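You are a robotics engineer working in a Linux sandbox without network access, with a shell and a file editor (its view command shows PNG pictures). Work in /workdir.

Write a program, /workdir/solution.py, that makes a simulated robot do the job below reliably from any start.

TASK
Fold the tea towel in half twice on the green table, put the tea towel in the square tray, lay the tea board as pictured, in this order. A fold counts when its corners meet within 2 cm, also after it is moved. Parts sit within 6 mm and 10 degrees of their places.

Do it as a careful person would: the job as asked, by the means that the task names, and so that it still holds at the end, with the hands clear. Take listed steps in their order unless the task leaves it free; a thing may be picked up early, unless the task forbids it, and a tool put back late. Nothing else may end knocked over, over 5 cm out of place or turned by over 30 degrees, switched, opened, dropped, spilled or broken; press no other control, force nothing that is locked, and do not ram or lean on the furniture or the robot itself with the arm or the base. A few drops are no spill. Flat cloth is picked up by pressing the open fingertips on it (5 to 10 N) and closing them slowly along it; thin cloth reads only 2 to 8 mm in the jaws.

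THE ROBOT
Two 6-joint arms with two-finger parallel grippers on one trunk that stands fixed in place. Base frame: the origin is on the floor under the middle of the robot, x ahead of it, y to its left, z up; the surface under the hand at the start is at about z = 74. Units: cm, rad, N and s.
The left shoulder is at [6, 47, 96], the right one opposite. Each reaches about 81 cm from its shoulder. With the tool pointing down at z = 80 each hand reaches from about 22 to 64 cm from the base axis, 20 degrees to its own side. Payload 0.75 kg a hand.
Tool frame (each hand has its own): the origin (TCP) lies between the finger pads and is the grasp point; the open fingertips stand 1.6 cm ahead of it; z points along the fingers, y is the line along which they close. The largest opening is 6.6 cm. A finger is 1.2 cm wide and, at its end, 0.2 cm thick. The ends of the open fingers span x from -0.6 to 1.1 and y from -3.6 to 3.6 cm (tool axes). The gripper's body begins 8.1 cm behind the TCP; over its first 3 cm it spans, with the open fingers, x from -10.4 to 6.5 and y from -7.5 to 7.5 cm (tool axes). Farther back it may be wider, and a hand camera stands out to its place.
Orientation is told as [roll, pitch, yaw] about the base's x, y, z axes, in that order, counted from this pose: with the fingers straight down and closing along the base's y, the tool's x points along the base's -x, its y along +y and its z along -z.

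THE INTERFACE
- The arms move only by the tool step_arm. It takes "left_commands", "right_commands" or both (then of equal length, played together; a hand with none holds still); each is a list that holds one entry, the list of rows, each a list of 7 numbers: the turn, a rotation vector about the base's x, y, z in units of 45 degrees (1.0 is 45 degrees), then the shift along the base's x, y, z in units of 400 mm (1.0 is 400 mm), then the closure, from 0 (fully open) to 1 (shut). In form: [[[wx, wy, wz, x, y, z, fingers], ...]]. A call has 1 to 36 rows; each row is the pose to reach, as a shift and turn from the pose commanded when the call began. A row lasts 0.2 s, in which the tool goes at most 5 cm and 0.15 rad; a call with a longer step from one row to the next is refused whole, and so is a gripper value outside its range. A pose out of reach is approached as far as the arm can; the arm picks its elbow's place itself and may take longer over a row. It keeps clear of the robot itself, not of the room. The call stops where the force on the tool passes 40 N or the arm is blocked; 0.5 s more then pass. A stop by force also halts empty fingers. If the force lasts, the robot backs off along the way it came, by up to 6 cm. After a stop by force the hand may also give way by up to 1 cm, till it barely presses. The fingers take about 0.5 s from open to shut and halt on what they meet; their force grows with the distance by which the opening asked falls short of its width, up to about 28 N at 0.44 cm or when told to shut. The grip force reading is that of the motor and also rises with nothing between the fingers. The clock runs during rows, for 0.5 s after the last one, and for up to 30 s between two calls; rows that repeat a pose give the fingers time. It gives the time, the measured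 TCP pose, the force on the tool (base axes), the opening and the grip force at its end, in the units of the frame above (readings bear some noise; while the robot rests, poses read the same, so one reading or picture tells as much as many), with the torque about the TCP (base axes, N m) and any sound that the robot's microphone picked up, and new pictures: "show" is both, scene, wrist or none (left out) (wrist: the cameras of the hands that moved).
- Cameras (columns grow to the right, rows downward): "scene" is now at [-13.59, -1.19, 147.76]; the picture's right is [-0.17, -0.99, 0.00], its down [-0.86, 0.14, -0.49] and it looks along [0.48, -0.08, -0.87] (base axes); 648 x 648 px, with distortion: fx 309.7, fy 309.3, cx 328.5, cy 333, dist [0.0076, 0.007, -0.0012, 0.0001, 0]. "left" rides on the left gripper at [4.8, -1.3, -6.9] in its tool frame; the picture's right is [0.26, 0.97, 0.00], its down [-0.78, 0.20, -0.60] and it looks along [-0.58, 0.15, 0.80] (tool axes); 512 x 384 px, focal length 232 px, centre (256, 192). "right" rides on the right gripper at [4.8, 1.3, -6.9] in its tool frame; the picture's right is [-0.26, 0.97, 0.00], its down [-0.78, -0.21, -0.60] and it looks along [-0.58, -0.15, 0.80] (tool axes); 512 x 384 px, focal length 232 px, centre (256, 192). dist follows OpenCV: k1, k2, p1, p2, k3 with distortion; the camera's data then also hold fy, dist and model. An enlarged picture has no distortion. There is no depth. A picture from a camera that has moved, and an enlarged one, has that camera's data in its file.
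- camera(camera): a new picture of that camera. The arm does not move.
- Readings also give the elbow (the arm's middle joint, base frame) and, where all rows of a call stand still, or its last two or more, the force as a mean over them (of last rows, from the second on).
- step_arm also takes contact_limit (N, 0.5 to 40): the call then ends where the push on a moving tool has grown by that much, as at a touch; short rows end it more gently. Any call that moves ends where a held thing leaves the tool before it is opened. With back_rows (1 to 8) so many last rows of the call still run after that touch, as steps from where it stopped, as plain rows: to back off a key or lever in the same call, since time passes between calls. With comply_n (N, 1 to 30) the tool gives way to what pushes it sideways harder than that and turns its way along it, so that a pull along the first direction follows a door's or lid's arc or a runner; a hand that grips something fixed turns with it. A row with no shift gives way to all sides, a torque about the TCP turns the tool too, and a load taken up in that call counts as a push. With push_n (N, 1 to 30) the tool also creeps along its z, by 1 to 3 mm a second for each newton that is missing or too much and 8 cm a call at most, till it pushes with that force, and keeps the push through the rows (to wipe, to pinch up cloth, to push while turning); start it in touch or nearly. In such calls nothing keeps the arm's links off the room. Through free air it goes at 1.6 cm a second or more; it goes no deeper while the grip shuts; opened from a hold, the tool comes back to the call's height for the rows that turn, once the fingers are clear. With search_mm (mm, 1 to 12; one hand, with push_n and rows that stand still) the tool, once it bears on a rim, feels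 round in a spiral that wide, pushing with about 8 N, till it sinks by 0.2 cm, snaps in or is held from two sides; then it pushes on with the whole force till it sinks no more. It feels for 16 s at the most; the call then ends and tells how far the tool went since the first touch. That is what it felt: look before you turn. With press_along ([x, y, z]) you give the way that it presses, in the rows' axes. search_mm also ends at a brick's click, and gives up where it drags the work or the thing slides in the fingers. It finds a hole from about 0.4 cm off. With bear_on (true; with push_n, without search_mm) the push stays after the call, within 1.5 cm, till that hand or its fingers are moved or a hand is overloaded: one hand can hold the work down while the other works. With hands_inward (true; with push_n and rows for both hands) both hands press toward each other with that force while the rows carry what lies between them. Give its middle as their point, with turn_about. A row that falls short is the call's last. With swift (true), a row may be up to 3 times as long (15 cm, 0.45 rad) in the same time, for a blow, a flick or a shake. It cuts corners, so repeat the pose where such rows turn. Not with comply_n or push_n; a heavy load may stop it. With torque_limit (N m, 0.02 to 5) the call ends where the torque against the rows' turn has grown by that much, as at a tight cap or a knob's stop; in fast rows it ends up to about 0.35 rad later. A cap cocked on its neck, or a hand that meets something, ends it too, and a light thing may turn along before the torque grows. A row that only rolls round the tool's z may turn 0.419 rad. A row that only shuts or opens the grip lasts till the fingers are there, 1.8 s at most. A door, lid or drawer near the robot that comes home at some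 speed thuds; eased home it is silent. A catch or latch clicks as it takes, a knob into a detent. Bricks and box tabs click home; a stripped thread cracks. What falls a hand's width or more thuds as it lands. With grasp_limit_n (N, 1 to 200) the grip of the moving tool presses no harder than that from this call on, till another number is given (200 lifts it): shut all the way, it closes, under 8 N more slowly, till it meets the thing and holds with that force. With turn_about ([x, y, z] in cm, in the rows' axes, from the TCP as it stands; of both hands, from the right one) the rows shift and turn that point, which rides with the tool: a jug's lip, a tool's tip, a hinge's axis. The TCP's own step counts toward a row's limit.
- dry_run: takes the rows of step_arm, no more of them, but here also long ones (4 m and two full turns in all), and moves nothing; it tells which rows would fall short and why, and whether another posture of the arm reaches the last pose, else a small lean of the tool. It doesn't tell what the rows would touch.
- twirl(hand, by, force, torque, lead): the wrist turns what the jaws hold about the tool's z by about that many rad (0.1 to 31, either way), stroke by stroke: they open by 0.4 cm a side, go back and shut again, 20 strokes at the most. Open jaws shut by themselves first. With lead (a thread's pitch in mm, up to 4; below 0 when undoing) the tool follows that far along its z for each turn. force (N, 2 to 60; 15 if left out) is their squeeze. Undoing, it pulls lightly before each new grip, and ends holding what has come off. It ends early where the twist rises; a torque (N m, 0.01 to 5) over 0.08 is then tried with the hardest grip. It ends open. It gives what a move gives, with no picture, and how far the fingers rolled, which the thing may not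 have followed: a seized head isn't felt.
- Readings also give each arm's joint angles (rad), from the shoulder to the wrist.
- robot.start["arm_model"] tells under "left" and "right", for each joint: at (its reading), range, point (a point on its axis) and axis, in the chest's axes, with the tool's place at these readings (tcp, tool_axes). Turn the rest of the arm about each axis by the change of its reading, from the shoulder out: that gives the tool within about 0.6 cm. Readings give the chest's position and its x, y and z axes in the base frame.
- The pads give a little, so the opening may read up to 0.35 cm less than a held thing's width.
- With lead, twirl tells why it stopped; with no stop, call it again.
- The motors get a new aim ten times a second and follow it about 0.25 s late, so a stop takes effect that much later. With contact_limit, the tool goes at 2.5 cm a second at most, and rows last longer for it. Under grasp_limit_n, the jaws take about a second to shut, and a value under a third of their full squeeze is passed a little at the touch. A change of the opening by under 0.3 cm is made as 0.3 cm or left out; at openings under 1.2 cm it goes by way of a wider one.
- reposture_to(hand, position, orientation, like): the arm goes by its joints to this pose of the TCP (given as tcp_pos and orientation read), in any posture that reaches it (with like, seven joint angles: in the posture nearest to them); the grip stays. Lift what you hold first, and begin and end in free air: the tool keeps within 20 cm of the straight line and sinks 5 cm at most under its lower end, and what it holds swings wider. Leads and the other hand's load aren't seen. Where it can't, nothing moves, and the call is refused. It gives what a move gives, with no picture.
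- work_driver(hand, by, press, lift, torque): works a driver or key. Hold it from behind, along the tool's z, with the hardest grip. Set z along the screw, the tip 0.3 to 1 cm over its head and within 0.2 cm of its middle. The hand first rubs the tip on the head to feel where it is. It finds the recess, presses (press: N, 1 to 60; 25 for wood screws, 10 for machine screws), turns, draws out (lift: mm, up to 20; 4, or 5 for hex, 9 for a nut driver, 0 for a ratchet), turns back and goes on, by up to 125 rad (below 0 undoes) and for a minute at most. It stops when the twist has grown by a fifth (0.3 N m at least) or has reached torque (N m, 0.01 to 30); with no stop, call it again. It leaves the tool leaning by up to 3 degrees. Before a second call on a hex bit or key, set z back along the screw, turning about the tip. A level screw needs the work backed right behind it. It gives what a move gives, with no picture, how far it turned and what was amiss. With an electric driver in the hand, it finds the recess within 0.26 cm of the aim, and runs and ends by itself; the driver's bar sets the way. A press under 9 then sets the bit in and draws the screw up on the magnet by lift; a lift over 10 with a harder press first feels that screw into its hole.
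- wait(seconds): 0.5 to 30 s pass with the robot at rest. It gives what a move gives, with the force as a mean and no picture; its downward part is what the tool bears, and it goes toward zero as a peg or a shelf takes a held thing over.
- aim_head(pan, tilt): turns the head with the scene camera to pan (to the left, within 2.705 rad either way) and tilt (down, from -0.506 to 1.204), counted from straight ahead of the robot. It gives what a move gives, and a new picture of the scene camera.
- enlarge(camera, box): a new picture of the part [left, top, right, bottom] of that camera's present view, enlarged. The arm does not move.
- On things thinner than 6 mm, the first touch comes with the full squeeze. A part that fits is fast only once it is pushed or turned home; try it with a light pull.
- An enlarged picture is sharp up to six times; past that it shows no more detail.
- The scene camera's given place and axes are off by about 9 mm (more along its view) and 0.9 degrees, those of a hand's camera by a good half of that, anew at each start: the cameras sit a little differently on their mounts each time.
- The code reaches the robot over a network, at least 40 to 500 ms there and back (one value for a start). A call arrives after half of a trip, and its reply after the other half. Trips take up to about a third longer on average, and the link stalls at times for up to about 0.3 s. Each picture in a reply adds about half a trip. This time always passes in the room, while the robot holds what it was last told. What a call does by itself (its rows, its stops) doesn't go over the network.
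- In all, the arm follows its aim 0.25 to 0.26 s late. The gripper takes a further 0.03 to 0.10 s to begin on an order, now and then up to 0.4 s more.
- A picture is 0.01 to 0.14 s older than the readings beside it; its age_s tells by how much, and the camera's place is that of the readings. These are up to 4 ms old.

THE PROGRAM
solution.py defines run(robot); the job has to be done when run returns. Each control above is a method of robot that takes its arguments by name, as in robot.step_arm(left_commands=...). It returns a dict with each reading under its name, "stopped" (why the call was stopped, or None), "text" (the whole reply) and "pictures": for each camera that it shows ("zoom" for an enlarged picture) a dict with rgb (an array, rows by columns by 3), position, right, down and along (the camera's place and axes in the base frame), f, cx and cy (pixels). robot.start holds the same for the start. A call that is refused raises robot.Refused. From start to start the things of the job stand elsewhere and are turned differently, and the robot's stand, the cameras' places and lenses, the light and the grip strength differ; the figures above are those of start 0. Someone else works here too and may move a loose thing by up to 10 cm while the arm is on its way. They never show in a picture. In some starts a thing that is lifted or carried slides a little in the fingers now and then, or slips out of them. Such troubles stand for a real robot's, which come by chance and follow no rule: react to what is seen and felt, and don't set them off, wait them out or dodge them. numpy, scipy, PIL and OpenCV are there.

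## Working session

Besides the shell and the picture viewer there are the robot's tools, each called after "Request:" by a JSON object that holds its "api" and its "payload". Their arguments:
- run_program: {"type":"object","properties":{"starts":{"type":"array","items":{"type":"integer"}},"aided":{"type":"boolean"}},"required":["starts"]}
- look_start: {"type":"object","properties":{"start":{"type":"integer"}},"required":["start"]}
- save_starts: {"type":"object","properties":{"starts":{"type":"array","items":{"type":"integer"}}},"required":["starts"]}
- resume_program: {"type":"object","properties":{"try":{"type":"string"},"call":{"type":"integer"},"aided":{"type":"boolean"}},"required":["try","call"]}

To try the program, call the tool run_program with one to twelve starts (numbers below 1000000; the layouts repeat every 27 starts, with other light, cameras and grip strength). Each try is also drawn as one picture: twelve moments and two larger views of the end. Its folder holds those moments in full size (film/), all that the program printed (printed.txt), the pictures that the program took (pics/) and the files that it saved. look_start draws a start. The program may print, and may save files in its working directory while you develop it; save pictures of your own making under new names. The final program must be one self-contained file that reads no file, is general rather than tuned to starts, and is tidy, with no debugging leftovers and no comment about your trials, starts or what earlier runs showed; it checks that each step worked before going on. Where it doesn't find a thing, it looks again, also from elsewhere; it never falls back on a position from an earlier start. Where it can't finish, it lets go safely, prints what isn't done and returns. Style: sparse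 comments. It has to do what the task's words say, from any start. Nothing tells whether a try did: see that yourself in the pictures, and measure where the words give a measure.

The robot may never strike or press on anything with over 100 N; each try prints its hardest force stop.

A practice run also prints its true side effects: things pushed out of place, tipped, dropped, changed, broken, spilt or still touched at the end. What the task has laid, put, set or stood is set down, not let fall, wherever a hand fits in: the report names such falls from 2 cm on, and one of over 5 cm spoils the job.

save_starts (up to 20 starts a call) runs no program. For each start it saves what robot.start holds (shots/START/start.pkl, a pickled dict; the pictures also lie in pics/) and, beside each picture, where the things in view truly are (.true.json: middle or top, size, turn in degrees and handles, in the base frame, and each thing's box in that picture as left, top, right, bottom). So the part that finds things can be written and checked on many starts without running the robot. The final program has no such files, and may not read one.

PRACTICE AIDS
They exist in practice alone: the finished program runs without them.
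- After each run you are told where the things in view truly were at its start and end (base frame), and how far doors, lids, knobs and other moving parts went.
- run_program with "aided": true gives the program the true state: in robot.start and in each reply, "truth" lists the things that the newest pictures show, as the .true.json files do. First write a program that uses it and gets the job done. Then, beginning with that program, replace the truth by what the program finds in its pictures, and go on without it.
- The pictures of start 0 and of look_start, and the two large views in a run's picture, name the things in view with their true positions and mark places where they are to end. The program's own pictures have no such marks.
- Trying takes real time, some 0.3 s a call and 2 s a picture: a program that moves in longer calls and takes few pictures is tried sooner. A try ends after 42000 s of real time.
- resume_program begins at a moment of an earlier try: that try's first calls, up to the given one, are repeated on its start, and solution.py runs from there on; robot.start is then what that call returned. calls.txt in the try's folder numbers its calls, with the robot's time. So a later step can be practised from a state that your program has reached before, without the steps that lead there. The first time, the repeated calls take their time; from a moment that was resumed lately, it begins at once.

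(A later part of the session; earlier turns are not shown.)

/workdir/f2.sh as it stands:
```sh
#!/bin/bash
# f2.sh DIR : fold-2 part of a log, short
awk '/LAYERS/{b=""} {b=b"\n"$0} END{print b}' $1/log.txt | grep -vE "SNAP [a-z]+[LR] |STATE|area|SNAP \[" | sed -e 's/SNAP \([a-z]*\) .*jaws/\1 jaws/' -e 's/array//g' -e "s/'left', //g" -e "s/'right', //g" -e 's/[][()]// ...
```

```bash
cd /workdir && for s in 41 30 84 12; do echo "== $s"; ./f2.sh runs/075_start$s; done 2>&1 | cut -c1-230
```

```text
== 41
 LAYERS 3, 0, 1, 2 
>>> fold1 right near T-A 0.2 0.7 0.2 far U-B -0.2 0.2 0.1 top 1.4
   press 42.16, 3.6 , 0.75, -0.19, 0.07, 0.52, 42.39, -7.6 , 0.65, -0.14, -0.26, 0.51 
160 gath jaws 4.53, 4.56 tips 42.06, 3.52, 0.53, 42.33, -7.76, 0.49 T13.4,-0.3,z0.3 A13.5,0.2,z0.1 B-13.5,0.2,z0.1 U-13.4,-0.0,z0.2 top 2.4 abs TU 42.97 26.8 AB 42.97 27.0
   press 41.13, 4.99, 0.75, -0.17, 0.32, 0.53, 41.36, -8.86, 0.65, -0.17, -0.4 , 0.57
   press 41.27, 4.74, 0.75, -0.16, 0.42, 0.52, 41.5 , -8.55, 0.65, -0.35, -0.3 , 0.58 
174 in jaws 4.22, 4.22 tips 40.89, 1.72, 1.63, 41.41, -5.52, 1.67 T13.6,-0.3,z0.3 A13.8,0.2,z0.1 B-13.8,0.1,z0.1 U-13.6,-0.1,z0.2 top 2.4 abs TU 42.67 27.2 AB 42.67 27.6 
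178 took jaws 0.28, 0.22 tips 41.26, 3.18, 0.59, 41.46, -7.2 , 0.43 T13.5,-0.3,z0.3 A13.8,0.2,z0.1 B-13.8,0.1,z0.1 U-13.6,-0.1,z0.2 top 2.1 abs TU 42.72 27.1 AB 42.67 27.6 
183 hang jaws 0.28, 0.22 tips 20.78, 5.72, 16.73, 20.9 , -5.38, 16.74 T2.9,-0.6,z6.7 A1.9,-0.3,z6.2 B-0.9,1.0,z2.9 U-3.9,-0.1,z3.8 top 18.4 abs TU 21.22 6.7 AB 20.22 2.9 
187 land jaws 0.28, 0.22 tips 41.13, 5.15, 1.32, 40.97, -5.13, 1.21 T-0.2,-0.8,z0.3 A-0.1,-0.4,z0.1 B1.3,1.4,z0.2 U-1.0,-0.1,z0.1 top 3.2 abs TU 30.17 0.8 AB 28.97 -1.4 #154-193 t=358.3 rt=2482 fold_again -> True 
>>> fold2 Q 2.7 T-0.2,-0.8,z0.3 A-0.1,-0.4,z0.1 B1.4,1.2,z0.3 U-1.0,-0.1,z0.1 top 2.6 drawing 1.9394651279160429 Gripxy=41.76, -0.56, yaw=np.float640.11287362992002034, pitch=np.float640.3839724354387525, tilt=0.0, floor=74.0, rol
   press 41.76, -0.56, np.float640.38, -0.16, 0.34, 0.47 #204 t=381.5 pinch True 41.76, -0.56, 6, 22, 'tip-aim', 0.12, 0.32, 0.42, 0.59 
205 tgrip jaws 0.59, 6.6 tips 41.88, -0.24, 0.42 T-0.9,-1.0,z1.0 A-0.1,-0.3,z0.1 B1.7,1.3,z0.2 U-0.8,0.1,z0.1 top 4.5 abs TU 32.12 -0.1 AB 30.47 -1.8 
209 tland jaws 0.28, 6.6 tips 57.61, 37.86, 1.27 T-1.5,-1.1,z1.4 A-0.0,-0.3,z0.7 B2.0,1.4,z0.7 U-0.5,0.0,z0.6 top 5.1 abs TU 49.77 1.0 AB 50.52 1.3 #199-213 t=414.6 rt=3046 to_tray -> True 
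>>> tray 4.4 T-1.4,-1.3,z1.0 A-0.0,-0.4,z0.7 B2.0,1.5,z0.7 U-0.5,0.2,z0.6 top 3.4 
221 w jaws 6.35, 6.6
== 30
 LAYERS 3, 0, 1, 2 
>>> fold1 right near T-A 0.2 0.8 0.2 far U-B 0.5 -0.5 0.1 top 1.3
   press 42.05, 2.41, 0.75, -0.09, 0.23, 0.49, 41.52, -8.8 , 0.65, -0.1 , -0.17, 0.53 
219 gath jaws 4.6, 4.6 tips 42.14, 2.54, 0.52, 41.53, -8.84, 0.51 T12.9,-1.0,z0.3 A13.4,-0.3,z0.1 B-13.0,0.5,z0.2 U-13.5,1.0,z0.1 top 2.1 abs TU 42.95 26.4 AB 42.45 26.4
   press 41.29, 3.91, 0.75, -0.16, 0.29, 0.53, 40.48, -9.97, 0.65, -0.23, -0.28, 0.62
   press 41.42, 3.68, 0.75, -0.18, 0.46, 0.51, 40.67, -9.75, 0.65, -0.29, -0.37, 0.64 
233 in jaws 4.26, 4.29 tips 40.83, 0.81, 1.65, 40.73, -6.84, 1.57 T13.3,-0.9,z0.3 A13.6,-0.4,z0.1 B-13.1,0.4,z0.2 U-13.6,0.9,z0.1 top 2.7 abs TU 42.70 26.9 AB 42.30 26.7 
237 took jaws 0.23, 0.36 tips 41.03, 1.74, 0.8 , 40.49, -7.92, 0.7 T13.3,-0.4,z0.3 A13.5,-0.1,z0.2 B-13.2,0.0,z0.2 U-13.7,0.5,z0.2 top 2.3 abs TU 42.55 27.0 AB 42.20 26.7 
242 hang jaws 0.23, 0.21 tips 24.99, 5.59, 16.54, 24.62, -5.57, 16.25 T2.2,0.2,z6.1 A2.1,0.1,z5.7 B-2.1,0.0,z3.0 U-2.2,-0.4,z3.4 top 17.6 abs TU 24.65 4.4 AB 24.65 4.2 
246 land jaws 0.23, 0.21 tips 45.09, 5.1 , 1.06, 45.03, -5.07, 1.08 T-0.3,-0.1,z0.9 A0.3,0.1,z0.4 B0.9,0.3,z0.1 U-0.9,-0.4,z0.1 top 2.6 abs TU 33.45 0.6 AB 32.25 -0.6 #213-252 t=457.1 rt=3142 fold_again -> True 
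>>> fold2 Q 1.8 T-0.1,0.0,z0.8 A0.3,0.1,z0.4 B0.8,0.3,z0.1 U-0.9,-0.4,z0.1 top 2.5 drawing 3.6626221775075587 Gripxy=45.25, -0.15, yaw=np.float640.08448024358120403, pitch=np.float640.5235987755982988, tilt=0.0, floor=74.0, roll=0
   press 45.25, -0.15, np.float640.52, -0.27, 0.49, 0.45 #263 t=479.8 pinch True 45.25, -0.15, 5, 30, 'tip-aim', -0.06, 0.46, 0.46, 0.78 
264 tgrip jaws 0.78, 6.58 tips 45.19, 0.31, 0.46 T-0.3,-0.0,z0.9 A0.3,-0.0,z0.4 B1.0,0.2,z0.1 U-0.9,-0.1,z0.1 top 2.9 abs TU 35.15 0.6 AB 33.90 -0.7 
268 tland jaws 0.7, 6.58 tips 70.51, 35.66, 1.32 T-1.5,-0.5,z0.9 A0.8,0.1,z1.0 B1.2,0.5,z0.8 U-0.5,-0.0,z0.6 top 3.8 abs TU 59.60 0.1 AB 59.35 0.2 #258-272 t=496.7 rt=3460 to_tray -> True 
>>> tray 2.6 T-1.3,-0.6,z0.9 A0.8,0.2,z1.0 B1.1,0.4,z0.8 U-0.6,-0.0,z0.6 top 3.7 
280 w jaws 6.58, 6.58
== 84
 LAYERS 3, 0, 1, 2 
>>> fold1 right near T-A 0.3 0.8 0.3 far U-B 0.4 1.6 0.1 top 3.1
   press 42.17, 3.2 , 0.75, -0.54, 0.55, 0.4 , 42.27, -8. , 0.65, -0.17, -0.06, 0.53
   press 42.6 , 2.77, 0.75, -0.09, 0.31, 0.43
   press 42.32, 2.87, 0.75, -0.36, 0.53, 0.45 
226 gath jaws 4.52, 4.69 tips 42.3 , 3.35, 0.42, 42.39, -7.84, 0.54 T13.1,-0.9,z0.4 A13.4,-0.2,z0.2 B-13.0,1.3,z0.1 U-13.3,-0.2,z0.3 top 2.9 abs TU 42.77 26.4 AB 42.47 26.4
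   press 41.41, 4.72, 0.75, -0.04, 0.42, 0.4 , 41.37, -9.24, 0.65, -0.29, -0.27, 0.57
   press 41.6 , -9.02, 0.65, -0.41, -0.2 , 0.56 
240 in jaws 4.15, 4.1 tips 41.11, 1.63, 1.53, 41.48, -6.1 , 1.5 T13.3,-0.8,z0.4 A13.6,-0.2,z0.2 B-13.3,1.2,z0.1 U-13.6,-0.2,z0.3 top 2.9 abs TU 42.72 26.9 AB 42.42 26.9 
244 took jaws 0.34, 0.24 tips 41.23, 2.47, 0.87, 41.49, -7.03, 0.65 T13.3,-0.7,z0.5 A13.5,-0.2,z0.2 B-13.2,1.2,z0.1 U-13.5,-0.4,z0.3 top 2.9 abs TU 42.67 26.8 AB 42.42 26.7 
249 hang jaws 0.37, 0.22 tips 24.64, 5.08, 16.92, 24.47, -5.13, 16.94 T1.8,-0.2,z6.4 A1.6,0.1,z6.2 B-1.5,0.4,z4.0 U-1.9,-0.5,z4.2 top 18.4 abs TU 24.72 3.7 AB 24.62 3.1 
253 land jaws 0.28, 0.22 tips 44.75, 4.96, 1.01, 45. , -4.87, 0.93 T0.3,0.1,z0.8 A-0.2,0.1,z0.6 B0.5,0.4,z0.3 U-0.6,-0.7,z0.1 top 2.6 abs TU 34.42 0.9 AB 34.12 -0.7 #212-259 t=477.6 rt=3138 fold_again -> True 
>>> fold2 S 1.9 T0.5,0.2,z0.8 A-0.1,0.2,z0.7 B0.4,0.5,z0.4 U-0.9,-0.8,z0.1 top 3.1 drawing 4.355962080084767 Gripxy=47.14, -1.55, yaw=np.float640.06158633800881843, pitch=np.float640.5235987755982988, tilt=0.0, floor=74.0, roll=0.
   press 47.14, -1.55, np.float640.52, -0.16, 0.32, 0.44 #270 t=501.4 pinch True 47.14, -1.55, 4, 30, 'tip-aim', 0.19, 0.1 , 0.37, 0.28 
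271 tgrip jaws 0.28, 6.58 tips 47.33, -1.44, 0.37 T0.5,0.0,z0.6 A-0.0,0.2,z0.5 B0.5,0.5,z0.1 U-0.9,-0.7,z0.1 top 4.7 abs TU 35.97 1.4 AB 35.52 -0.5 
275 tland jaws 0.26, 6.58 tips 70.05, 36.42, 1.3 T-0.3,-0.1,z1.3 A0.6,0.2,z1.1 B0.7,0.6,z0.7 U-1.0,-0.7,z0.6 top 4.4 abs TU 58.57 -0.2 AB 58.82 0.3 #265-279 t=519.5 rt=3574 to_tray -> True 
>>> tray 2.2 T-0.3,-0.1,z1.4 A0.6,0.2,z1.1 B0.7,0.6,z0.7 U-1.0,-0.7,z0.6 top 3.8 
287 w jaws 6.6, 6.58
== 12
 LAYERS 3, 0, 1, 2 
>>> fold1 right near T-A 0.4 0.8 0.1 far U-B 0.6 -0.1 0.1 top 1.4
   press 40.79, 3. , 0.75, -0.11, 0.32, 0.44, 40.72, -8.4 , 0.65, -0.26, -0.39, 0.5
   press 40.92, -8.08, 0.65, -0.2 , -0. , 0.57 
147 gath jaws 4.57, 4.52 tips 40.79, 3.06, 0.43, 40.82, -8. , 0.55 T12.9,-0.2,z0.2 A13.4,0.5,z0.1 B-13.0,-0.1,z0.1 U-13.5,-0.1,z0.2 top 2.2 abs TU 41.93 26.4 AB 41.43 26.4
   press 39.84, 4.37, 0.75, -0.2 , 0.31, 0.45, 39.87, -9.7 , 0.65, -0.08, -0.32, 0.62
   press 40. , 4.12, 0.75, -0.22, 0.48, 0.42 
161 in jaws 4.21, 4.18 tips 39.68, 1.23, 1.65, 39.83, -6.65, 1.56 T13.1,-0.2,z0.2 A13.5,0.5,z0.1 B-13.1,-0.1,z0.1 U-13.6,-0.2,z0.2 top 2.5 abs TU 41.68 26.7 AB 41.23 26.6 
165 took jaws 0.4, 0.23 tips 39.77, 2.45, 0.52, 39.94, -7.85, 0.71 T13.4,-0.1,z0.2 A13.7,0.5,z0.1 B-13.1,-0.2,z0.1 U-13.8,-0.1,z0.1 top 2.2 abs TU 41.53 27.2 AB 41.03 26.8 
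170 hang jaws 0.31, 0.34 tips 23.16, 11.05, 16.66, 23.12, 0.08, 16.73 T2.3,-0.7,z6.6 A2.2,-0.6,z6.4 B-1.7,1.7,z2.5 U-2.8,-0.3,z4.2 top 18.2 abs TU 23.48 5.1 AB 22.98 3.9 
174 land jaws 0.29, 0.23 tips 43.38, 10.79, 1.15, 43.31, 0.44, 1.31 T0.3,-0.5,z0.2 A-0.4,-0.5,z0.2 B1.2,1.5,z0.1 U-1.1,-0.5,z0.1 top 2.8 abs TU 33.33 1.4 AB 32.53 -1.6 #137-180 t=268.9 rt=2133 fold_again -> True 
>>> fold2 P 3.0 T0.4,-0.5,z0.2 A-0.4,-0.5,z0.2 B1.2,1.5,z0.1 U-1.1,-0.5,z0.1 top 2.4 drawing 1.7111230189317208 Gripxy=44.3 , 6.17, yaw=np.float640.06818302034670884, pitch=np.float640.0, tilt=0.0, floor=74.0, roll=0.0 0.21 0.98
   press 44.3 , 6.17, np.float640.0, -0.13, 0.33, 0.3 #191 t=283.7 pinch True 44.3 , 6.17, 4, 0, 'tip-aim', 0.15, 0.2 , 0.2 , 0.2 
192 tgrip jaws 0.2, 6.61 tips 44.45, 6.37, 0.2 T-0.2,-0.7,z0.4 A-0.4,-0.5,z0.2 B1.4,1.5,z0.1 U-1.0,-0.4,z0.1 top 3.7 abs TU 34.43 0.8 AB 33.33 -1.8 
196 tland jaws 0.2, 6.61 tips 62.02, 33.86, 1.43 T-2.1,-1.1,z1.0 A0.6,-0.5,z0.7 B1.9,1.8,z0.9 U-0.4,-0.3,z0.6 top 2.9 abs TU 54.33 0.4 AB 55.13 2.0 #186-200 t=296.4 rt=2438 to_tray -> True 
>>> tray 4.9 T-2.0,-1.1,z1.0 A0.6,-0.5,z0.7 B1.9,1.9,z0.9 U-0.5,-0.3,z0.6 top 2.7 
208 w jaws 6.61, 6.61
```

```bash
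cd /workdir && sed -n 1,400p src/h_folder.py
```

```text
# ---------------------------------------------------------------- handling the towel

PAD = np.array([0.5, 0.0, TIP])
SIDE = {"left": 1, "right": -1}
AHEAD = np.array([1.0, 0.0])
PRESSING = {"press_along": [0, 0, -1]}
PITCHES = np.radians([0, 12, 22, 30, 36, 42, 48, 54, -12, -22, -30])
CARRY_PITCHES = np.radians([12, 22, 30, 36, 42, 47])
TRAIL = 9.0
DRIFT = 0.6
INSET = 3.6
TAKE = 5.6
V = {"narrow": 4.7, "pitch": 0.75, "wide": 4.2, "roll": 1.45, "landing": 1.45, "off": 0.2, "depth": 1.6, "bias": 0.85, "legs": 13.0, "taut": 0.3,
     "along": 1, "take": 5.0}
RIDGE_INSET = 1.5


def touching(point, axes):
    return point - axes @ PAD, axes


def holding(hand, xy, height, yaw, lean=np.zeros(2)):
    """The pose with the fingertips at a point, leant along a vector and as much farther out as the reach needs."""
    point = at(xy, TABLE + height)
    leans = lean + np.arange(0, 1.3, 0.01)[:, None] * heading(bearing(hand, point))
    fingers = at(unit(leans) * np.sin(norm(leans))[:, None], -np.cos(norm(leans)))
    stretch = norm(point - (HAND_LENGTH + TIP) * fingers - SHOULDER[hand])
    lean = leans[np.argmin(np.maximum(stretch - 2 * norm(leans), 56.6))]
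    return touching(point, tool(yaw, norm(lean), angle_of(lean)))


def hand_gap(step):
    left, right = (position + gripper_points(4.0)[0] @ axes.T for position, axes in step.values())
    return cdist(left, right).min()


def inward_lean(span):
    """How far two hands have to lean toward each other to pinch a span apart without touching."""
    return np.clip(1.0 - 0.034 * span, 0.25, 0.75)


def blend(first, last, part):
    return first + part * (last - first)


@dataclass
class Grip:
    """A place to pinch the cloth. The fingers close across the yaw and lean along it."""
    xy: np.ndarray
    yaw: float
    pitch: float = 0.0
    tilt: float = 0.0
    floor: float = TABLE
    roll: float = 0.0

    def pose(self, height=0.0):
        axes = turn(self.tilt * at(heading(self.yaw), 0.0)) @ tool(self.yaw, self.pitch, self.yaw) @ rz(self.roll)
        return touching(at(self.xy, self.floor + height + 0.6 * abs(np.sin(self.pitch))), axes)

    @property
    def lean(self):
        return self.pitch * heading(self.yaw)


def poses(grips, height=0.0):
    return {hand: grip.pose(height) for hand, grip in grips.items()}


def together(left, right, gap=2.8):
    """Join the costed grips of two hands into pairs that keep clear of each other, the best first."""
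    pairs = sorted(((a + b, {"left": one, "right": two}) for a, one in left for b, two in right), key=lambda pair: pair[0])
    return (pair for pair in pairs if hand_gap(poses(pair[1])) > gap)


class Folder:
    """Spreads the towel, folds it twice and lays it in the tray."""

    def __init__(self, rig, scene, porter):
        self.rig, self.scene, self.porter = rig, scene, porter
        self.place = scene.folding_place()
        self.home = self.place - 2.3 * AHEAD
        elbow_room = np.array([self.place[0] - 7, max(self.place[1], -5), 0])
        self.zone = within(at(self.place, 0.0), FOLDING_SIZE, MAP.xy) | within(elbow_room, np.array([22, 30]), MAP.xy)
        self.room = self.free = self.edge = self.fin = None

    def prepare(self, area=False):
        """Look over the table, clear the folding place and see how the towel lies."""
        self.scene.survey()
        self.porter.clear(self.zone | area)
        self.map_room()
        if not self.scene.towel.any():
            raise Trouble("the towel is not in sight")
        return self.look(MAP.outline(self.scene.towel))

    def map_room(self):
        heights = self.scene.heights(towel=0)
        self.room = Room(heights)
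        self.free = MAP.distance_to((heights > TABLE) | ~self.scene.ground)
        self.edge = self.scene.front_edge(self.place[1])

    def crowding(self, middle, size):
        """What it costs to let the towel cover a rectangle that comes near other things or the table's edge."""
        return 5 * max(0, 1.5 - self.free[within(at(middle, 0.0), np.array(size), MAP.xy)].min()) ** 2

    def look(self, points, margin=3.0, floor=TABLE):
        view = self.rig.look("scene", at(points, floor), margin)
        middle = (np.min(points, 0) + np.max(points, 0)) / 2
        return Cloth(view, middle, floor, grown(self.scene.pixels_of_things(view), 3), self.scene.ground)

    def effort(self, steps, opening=4.0, apart=2.4):
        """What a series of poses of one or both hands costs; infinite if one is blocked or out of reach."""
        worst = max(strain(hand, *pose) for step in steps for hand, pose in step.items())
        if worst > 1:
            return np.inf
        spare = min(self.room.spare(*pose, opening) for step in steps for pose in step.values())
        gap = min(hand_gap(step) for step in steps) if len(steps[0]) == 2 else np.inf
        if spare < 0.1 or gap < apart:
            return np.inf
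        return 1.5 * worst ** 2 + 3 * max(0, 1 - spare) + 0.5 * max(0, 4 - gap)

    def grips_at(self, hand, xy, yaw, turns=(0.0,), pitches=PITCHES, tilt=0.0, floor=TABLE):
        """The ways to pinch at a point with their costs, the best first."""
        grips = [(Grip(xy, yaw + turned, pitch, tilt, floor), 1.5 * abs(turned) + abs(pitch)) for turned in turns for pitch in pitches]
        ways = [(cost + self.effort([{hand: grip.pose()}]), grip) for grip, cost in grips]
        return sorted((way for way in ways if way[0] < np.inf), key=lambda way: way[0])

    def follow(self, steps, **options):
        """Go through poses; tells whether that went undisturbed."""
        return not self.rig.move({hand: [(*step[hand], None) for step in steps] for hand in steps[0]}, **options)

    def lift(self, steps):
        """Go through poses after a pinch. The first one takes the pressure off, so that the others are met."""
        return self.follow(steps[:1], speed=1.5) and self.follow(steps[1:], speed=2.5, spin=0.09)

    def tips(self, hand):
        position, axes = self.rig.pose(hand)
        return position + axes @ PAD

    def holds(self, hand):
        return self.rig.closure[hand] == 1 and 0.08 < self.rig.opening(hand) < 2.0

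    def hover(self, grips, width):
        near = all(norm(self.rig.position(hand) - grip.pose()[0]) < 8 for hand, grip in grips.items())
        self.rig.move({hand: [(*grip.pose(height), width) for height in (15, 4)[near:]] for hand, grip in grips.items()})

    def press(self, grips, push):
        """Bring the fingertips down on the cloth; tells whether nothing was in the way."""
        aims = {hand: replace(grip, xy=grip.xy - DRIFT * heading(bearing(hand, grip.xy))) for hand, grip in grips.items()}
        if not all(self.follow([poses(aims, height)], rows=2) for height in (2, 0.7)):
            return False
        self.rig.move({hand: [(None, None, None)] for hand in grips}, rows=5, push_n=push, **PRESSING)
        return all(self.tips(hand)[2] < grip.floor + 2.6 for hand, grip in grips.items())

    def press_true(self, grips, push):
        """Press on the cloth, again with a better aim if the fingertips came down beside their places."""
        rig, aims = self.rig, dict(grips)
        for left in (2, 1, 0):
            if not self.press(aims, push):
                return False
            misses = {hand: self.tips(hand)[:2] - grips[hand].xy for hand in aims}
            aims = {hand: replace(aim, xy=aim.xy - 0.8 * misses[hand]) for hand, aim in aims.items()
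                    if np.hypot(misses[hand] @ left_of(heading(aim.yaw)), 0.5 * misses[hand] @ heading(aim.yaw)) > 0.22}
            if not aims or not left:
                return True
            self.follow([{hand: (rig.position(hand) + 3 * UP, rig.axes(hand)) for hand in aims}], rows=2)

    def gather(self, grips, width, narrow):
        """Press the open fingertips on the cloth and close them part way; gives the grips on the ridge that this raises."""
        rig = self.rig
        self.hover(grips, width)
        if not self.press_true(grips, 6.0):
            return None
        before = {hand: self.tips(hand)[:2] for hand in grips}
        rig.move({hand: [(None, None, narrow)] for hand in grips}, rows=int(3 + width - narrow), push_n=6.0, grasp_limit_n=200, **PRESSING)
        return {hand: replace(grip, xy=grip.xy + self.tips(hand)[:2] - before[hand]) for hand, grip in grips.items()}

    def pinch(self, grips, width, least=0.08, attempts=3):
        """Press the open fingertips on the cloth and close them, till they hold at least some thickness."""
        rig = self.rig
        self.hover(grips, width)
        empty = grips
        for attempt in range(attempts):
            if not self.press(empty, 6.0 + attempt):
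                return False
            for _ in range(3):
                if not rig.move({hand: [(None, None, 0.0)] for hand in empty}, rows=int(2 + 1.2 * width), push_n=6.0 + attempt, grasp_limit_n=200, **PRESSING):
                    break
            empty = {hand: grip for hand, grip in empty.items() if not self.holds(hand) or rig.opening(hand) < least}
            if not empty:
                break
            rig.move({hand: [(rig.position(hand) + 3 * UP, None, None), (None, None, width + 0.4 * (attempt + 1))]
                      for hand in empty}, rows=2)
        return not empty

    def release(self, hands, width=3.0, sweep=np.zeros(2)):
        """Open the fingers, moving by sweep meanwhile, and take the hands away."""
        rig = self.rig
        dips = {hand: width / 2 * abs(rig.axes(hand)[2, 1]) for hand in hands}
        rig.move({hand: [(rig.position(hand) + at(sweep, dips[hand]), None, width)] for hand in hands}, rows=4)
        self.leave(hands)

    def unpinch(self, sweep):
        """Open the fingers while they press on the cloth and sweep on, which irons out what they held."""
        rig = self.rig
        ends = {hand: rig.position(hand) + at(sweep, 0.0) for hand in HANDS}
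        low = [hand for hand in HANDS if self.tips(hand)[2] < TABLE + 2
               and self.room.spare(ends[hand] - (self.tips(hand)[2] - TABLE - 0.5) * UP, rig.axes(hand), 4.0) > 0.3]
        if len(low) < 2:
            rig.move({hand: [(None, None, 3.0)] for hand in HANDS if hand not in low}, rows=4)
        if low:
            rig.move({hand: [(None, None, None)] for hand in low}, rows=4, push_n=3.0, **PRESSING)
            rig.move({hand: [(ends[hand] + (rig.position(hand) - ends[hand]) * UP, None, 4.0)] for hand in low},
                     rows=6, push_n=3.0, **PRESSING)
        self.leave(HANDS)

    def leave(self, hands):
        rig = self.rig
        rig.move({hand: [(rig.position(hand) + 3 * UP - 3 * rig.axes(hand)[:, 2], None, None)] for hand in hands}, rows=2)
        rig.park()

    def put_down(self):
        """Lay down whatever the hands still hold, on the folding place."""
        rig = self.rig
        hands = [hand for hand in HANDS if self.holds(hand)]
        if len(hands) == 1 and self.tips(hands[0])[2] > TABLE + 8:
            rig.park([other(hands[0])])
            return self.trail(hands[0])
        if hands:
            rig.move({hand: [(rig.position(hand) - max(self.tips(hand)[2] - TABLE - 2, 0) * UP, None, None)]
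                      for hand in hands}, speed=2.5)
        return self.release(HANDS)

    # ------------------------------------------------------------ spreading

    def fetch(self, cloth):
        """Press on the crumpled towel and slide it to where both hands reach all round it."""
        goal = np.array([self.place[0] + 1, np.clip(0, self.place[1] - 5, self.place[1] + 5)])
        ways = [(cost + self.effort([{hand: replace(grip, xy=goal).pose()}]), hand, grip) for hand in HANDS
                for cost, grip in self.grips_at(hand, cloth.middle, bearing(hand, cloth.middle), (0.0, -0.3, 0.3))[:4]]
        cost, hand, grip = min(ways, key=lambda way: way[0], default=(np.inf,) * 3)
        if cost == np.inf or norm(goal - cloth.middle) < 4:
            return False
        self.hover({hand: grip}, JAW)
        if self.press({hand: grip}, 3.0):
            self.rig.go(hand, at(goal - cloth.middle, 0.0) + self.rig.position(hand), speed=1.0, push_n=3.0, **PRESSING)
        self.leave([hand])
        return True

    def trail(self, hand):
        """Let the towel hang from one hand and draw it out across the folding place."""
        yaw = bearing(hand, self.place)
        lift = [{hand: holding(hand, blend(self.tips(hand)[:2], self.place, 0.7), 33, yaw)}]
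        strokes = [[{hand: holding(hand, self.place + along * direction, height, yaw)}
                    for along, height in ((-12, 38), (-12, 38), (-9, 29), (-1, 19), (7, 9), (11, 4), (11, 1.5))]
                   for direction in heading(np.arange(0.4, 6.3, np.pi / 4))]
        if self.follow(lift, speed=3):
            self.follow(min(strokes, key=self.effort), speed=2.2)
        self.release([hand])

    def spread_by_one(self, cloth, attempt):
        """Draw the towel out by a corner, or by what looks most like one."""
        ways = []
        for index, bend, match in cloth.tips:
            xy = cloth.outline[index] + (4.5 if match > 0.9 else 2.5) * left_of(cloth.tangents[index])
            for hand in HANDS:
                for cost, grip in self.grips_at(hand, xy, bearing(hand, xy), (0.0, -0.6, 0.6))[:1]:
                    ways.append((0.1 * cost - match - 0.1 * bend - 0.3 * (match > 0.9), hand, grip))
        if not ways:
            raise Trouble("the towel is out of reach")
        _, hand, grip = sorted(ways, key=lambda way: way[0])[attempt % 3 % len(ways)]
        if self.pinch({hand: grip}, 3.6):
            above = holding(hand, blend(grip.xy, cloth.middle, 0.6), 18, grip.yaw, grip.lean)
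            self.follow([{hand: grip.pose(4)}, {hand: above}], speed=2.5)
        self.put_down()

    def hanging(self, ahead, height, span, tilt=0.0):
        """Both hands holding the towel across the folding place, some way ahead of its middle."""
        return {hand: holding(hand, self.place + [ahead, side * span / 2], height, -side * np.pi / 2,
                              [tilt, -side * inward_lean(span)]) for hand, side in SIDE.items()}

    def lifting(self, grips, middle):
        """From the pinches up to where the towel hangs free, across the folding place."""
        centre = (grips["left"].xy + grips["right"].xy) / 2
        chord = grips["left"].xy - grips["right"].xy
        span, spin = norm(chord) - 0.6, wrap(np.pi / 2 - angle_of(chord))
        steps = [poses(grips, 3)]
        for xy, height, part in ((blend(centre, middle, 0.3), 10, 0.05), (blend(centre, middle, 0.7), 18, 0.2),
                                 (blend(middle, self.place, 0.2), 24, 0.4), (blend(middle, self.place, 0.5), 28, 0.6),
                                 (blend(middle, self.place, 0.8), 30, 0.8), (self.place, 30, 1.0)):
            across = heading(angle_of(chord) + part * spin)
            steps.append({})
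            for hand, side in SIDE.items():
                grip = grips[hand]
                yaw = grip.yaw + part * (spin + wrap(-side * np.pi / 2 - spin - grip.yaw))
                lean = blend(grip.lean, -side * inward_lean(span) * across, min(1, 2 * part))
                steps[-1][hand] = holding(hand, xy + side * span / 2 * across, height, yaw, lean)
        return steps

    def raised(self, step):
        """A step with each hand lifted a little where it would touch something."""
        rises = np.arange(0, 3.6, 0.5)
        return {hand: (position + next((rise for rise in rises if self.room.spare(position + rise * UP, axes, 3.0) > 0.3), 0) * UP, axes)
                for hand, (position, axes) in step.items()}

    def laying(self, span, sense):
        """The cost and the poses of a stroke that lays the hanging towel down, as long as the hands reach.

        Coming down, the hands point onward and go back a little, so that the hem does not get under the towel.
        """
        drop = TOWEL - INSET - 1.7
        parts = np.array([0, 0, 0.04, 0.17, 0.35, 0.58, 0.78, 0.9, 1.03, 1.02, 0.96])
        heights = (drop + 5, drop + 5, drop + 2.8, drop, drop - 3.7, drop - 8.2, 10.5, 7.5, 4.2, 2.2, 0.9)
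        tilts = sense * np.array([0, 0, 0, 0, 0, 0.15, 0.35, 0.55, 0.7, 0.65, 0.1])
        edge = self.edge - self.place[0]
        ends = sense * np.array([-17, 9.3])
        best = np.inf, None
        for shift, share in product((0, 1.5, 3, 4.5, 7, 10), (1.0, 0.5)):
            first, last = np.maximum(ends - shift, np.minimum(ends, edge + (0.5 if sense > 0 else 8.5)))
            level = [self.hanging(ahead, height, span, tilt)
                     for ahead, height, tilt in zip(blend(first, last, parts), heights, share * tilts)]
            steps = list(map(self.raised, level))
            cost = self.effort(steps, 3.0) + 0.2 * shift + 0.6 * (np.ptp(ends) - abs(last - first)) + 3 * (1 - share)
            cost += 0.6 * sum(steps[-1][hand][0][2] - level[-1][hand][0][2] for hand in HANDS)
            best = (cost, steps) if cost < best[0] else best
            if best[0] < 0.2 * shift + 1.5:
                break
        return best

    def plan_spreading(self, cloth, flip=False, crosswise=0.0):
        """The best way to lift the towel with both hands: the grips, the sense of the stroke, whether it is taut."""
        @cache
        def ways(hand, index, sector):
            xy = cloth.outline[index] + INSET * left_of(cloth.tangents[index])
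            return self.grips_at(hand, xy, sector * 0.05, (0.0, -0.25, 0.25, -0.5, 0.5))[:16]

        strokes = {sense: self.laying(18.0, sense)[0] + 2.5 * (sense < 0) for sense in (1, -1)}
        best, plan = -np.inf, None
        for worth, first, second, taut in islice(cloth.pairs(crosswise), 120):
            if worth < best + 2:
                break
            along = angle_of(cloth.outline[second] - cloth.outline[first])
            yaws = along + np.clip(wrap(angle_of(cloth.tangents[[first, second]]) - along), -0.5, 0.5) + [0, np.pi]
            for side, hands in ((1, HANDS[::-1]), (-1, HANDS)):
                if side * np.sin(along) < -0.35:
                    continue
                sense = -side if flip else side
                choices = {hand: ways(hand, index, round(yaw / 0.05)) for hand, index, yaw in zip(hands, (first, second), yaws)}
                for cost, grips in islice(together(**choices), 3):
                    cost += self.effort(self.lifting(grips, cloth.middle), 0.5) + strokes[sense] - min(strokes.values())
                    if worth - cost > best:
                        best, plan = worth - cost, (grips, sense, taut)
        return plan

    def span(self):
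        return norm(self.tips("left") - self.tips("right"))

    def stretch(self):
        """Draw the hands apart till the cloth between them holds them back."""
        span = self.span()
        while span < 23 and all(map(self.holds, HANDS)):
            before = span
            stopped = not self.follow([self.hanging(0, 30, span + 2)], rows=3)
            span = self.span()
            if stopped or span < before + 1.0:
                return span - 1.0
        return span

    def spread_by_two(self, cloth, grips, sense, taut):
        """Lift the towel with both hands and lay it down in one stroke that smooths it."""
        if self.pinch(grips, 3.4) and self.lift(self.lifting(grips, cloth.middle)):
            _, stroke = self.laying(self.span() if taut else self.stretch(), sense)
            if stroke and all(map(self.holds, HANDS)) and self.follow(stroke, speed=2.2):
                return self.unpinch(3.0 * sense * AHEAD)
        return self.put_down()

    def touches(self, hand, xy, floor=TABLE):
        """The ways to press a fingertip on a point with their costs, the best first."""
        return self.grips_at(hand, xy, bearing(hand, xy), (0.0, -0.4, 0.4, -0.8, 0.8), floor=floor)

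    def slide(self, grips, shifts):
        """Press fingertips on the cloth and slide each through its shifts."""
        rig = self.rig
        self.hover(grips, 0.8)
        if self.press(grips, 3.0):
            ways = {hand: rig.position(hand) + at(np.atleast_2d(shifts[hand]), 0.0) for hand in grips}
            speed = np.clip(max(np.abs(shift).max() for shift in shifts.values()) / 10, 0.5, 1.2)
            rig.move({hand: [(point, None, None) for point in way] for hand, way in ways.items()},
                     speed=speed, push_n=3.0, **PRESSING)
        self.leave(list(grips))

    def smooth(self, cloth, tried):
        """Pull the ends of a side apart that lie too near to each other; tells whether there is such a side."""
        ends = cloth.ends.copy()
        ends[cloth.ears] = cloth.corners[cloth.ears]
        points = ends + (2.2 + 2 * np.isin(range(4), cloth.ears))[:, None] * unit(cloth.middle - ends)
        touches = [{hand: self.touches(hand, point)[:12] for hand in HANDS} for point in points]
        plans = []
        for first, second in permutations(range(4), 2):
```

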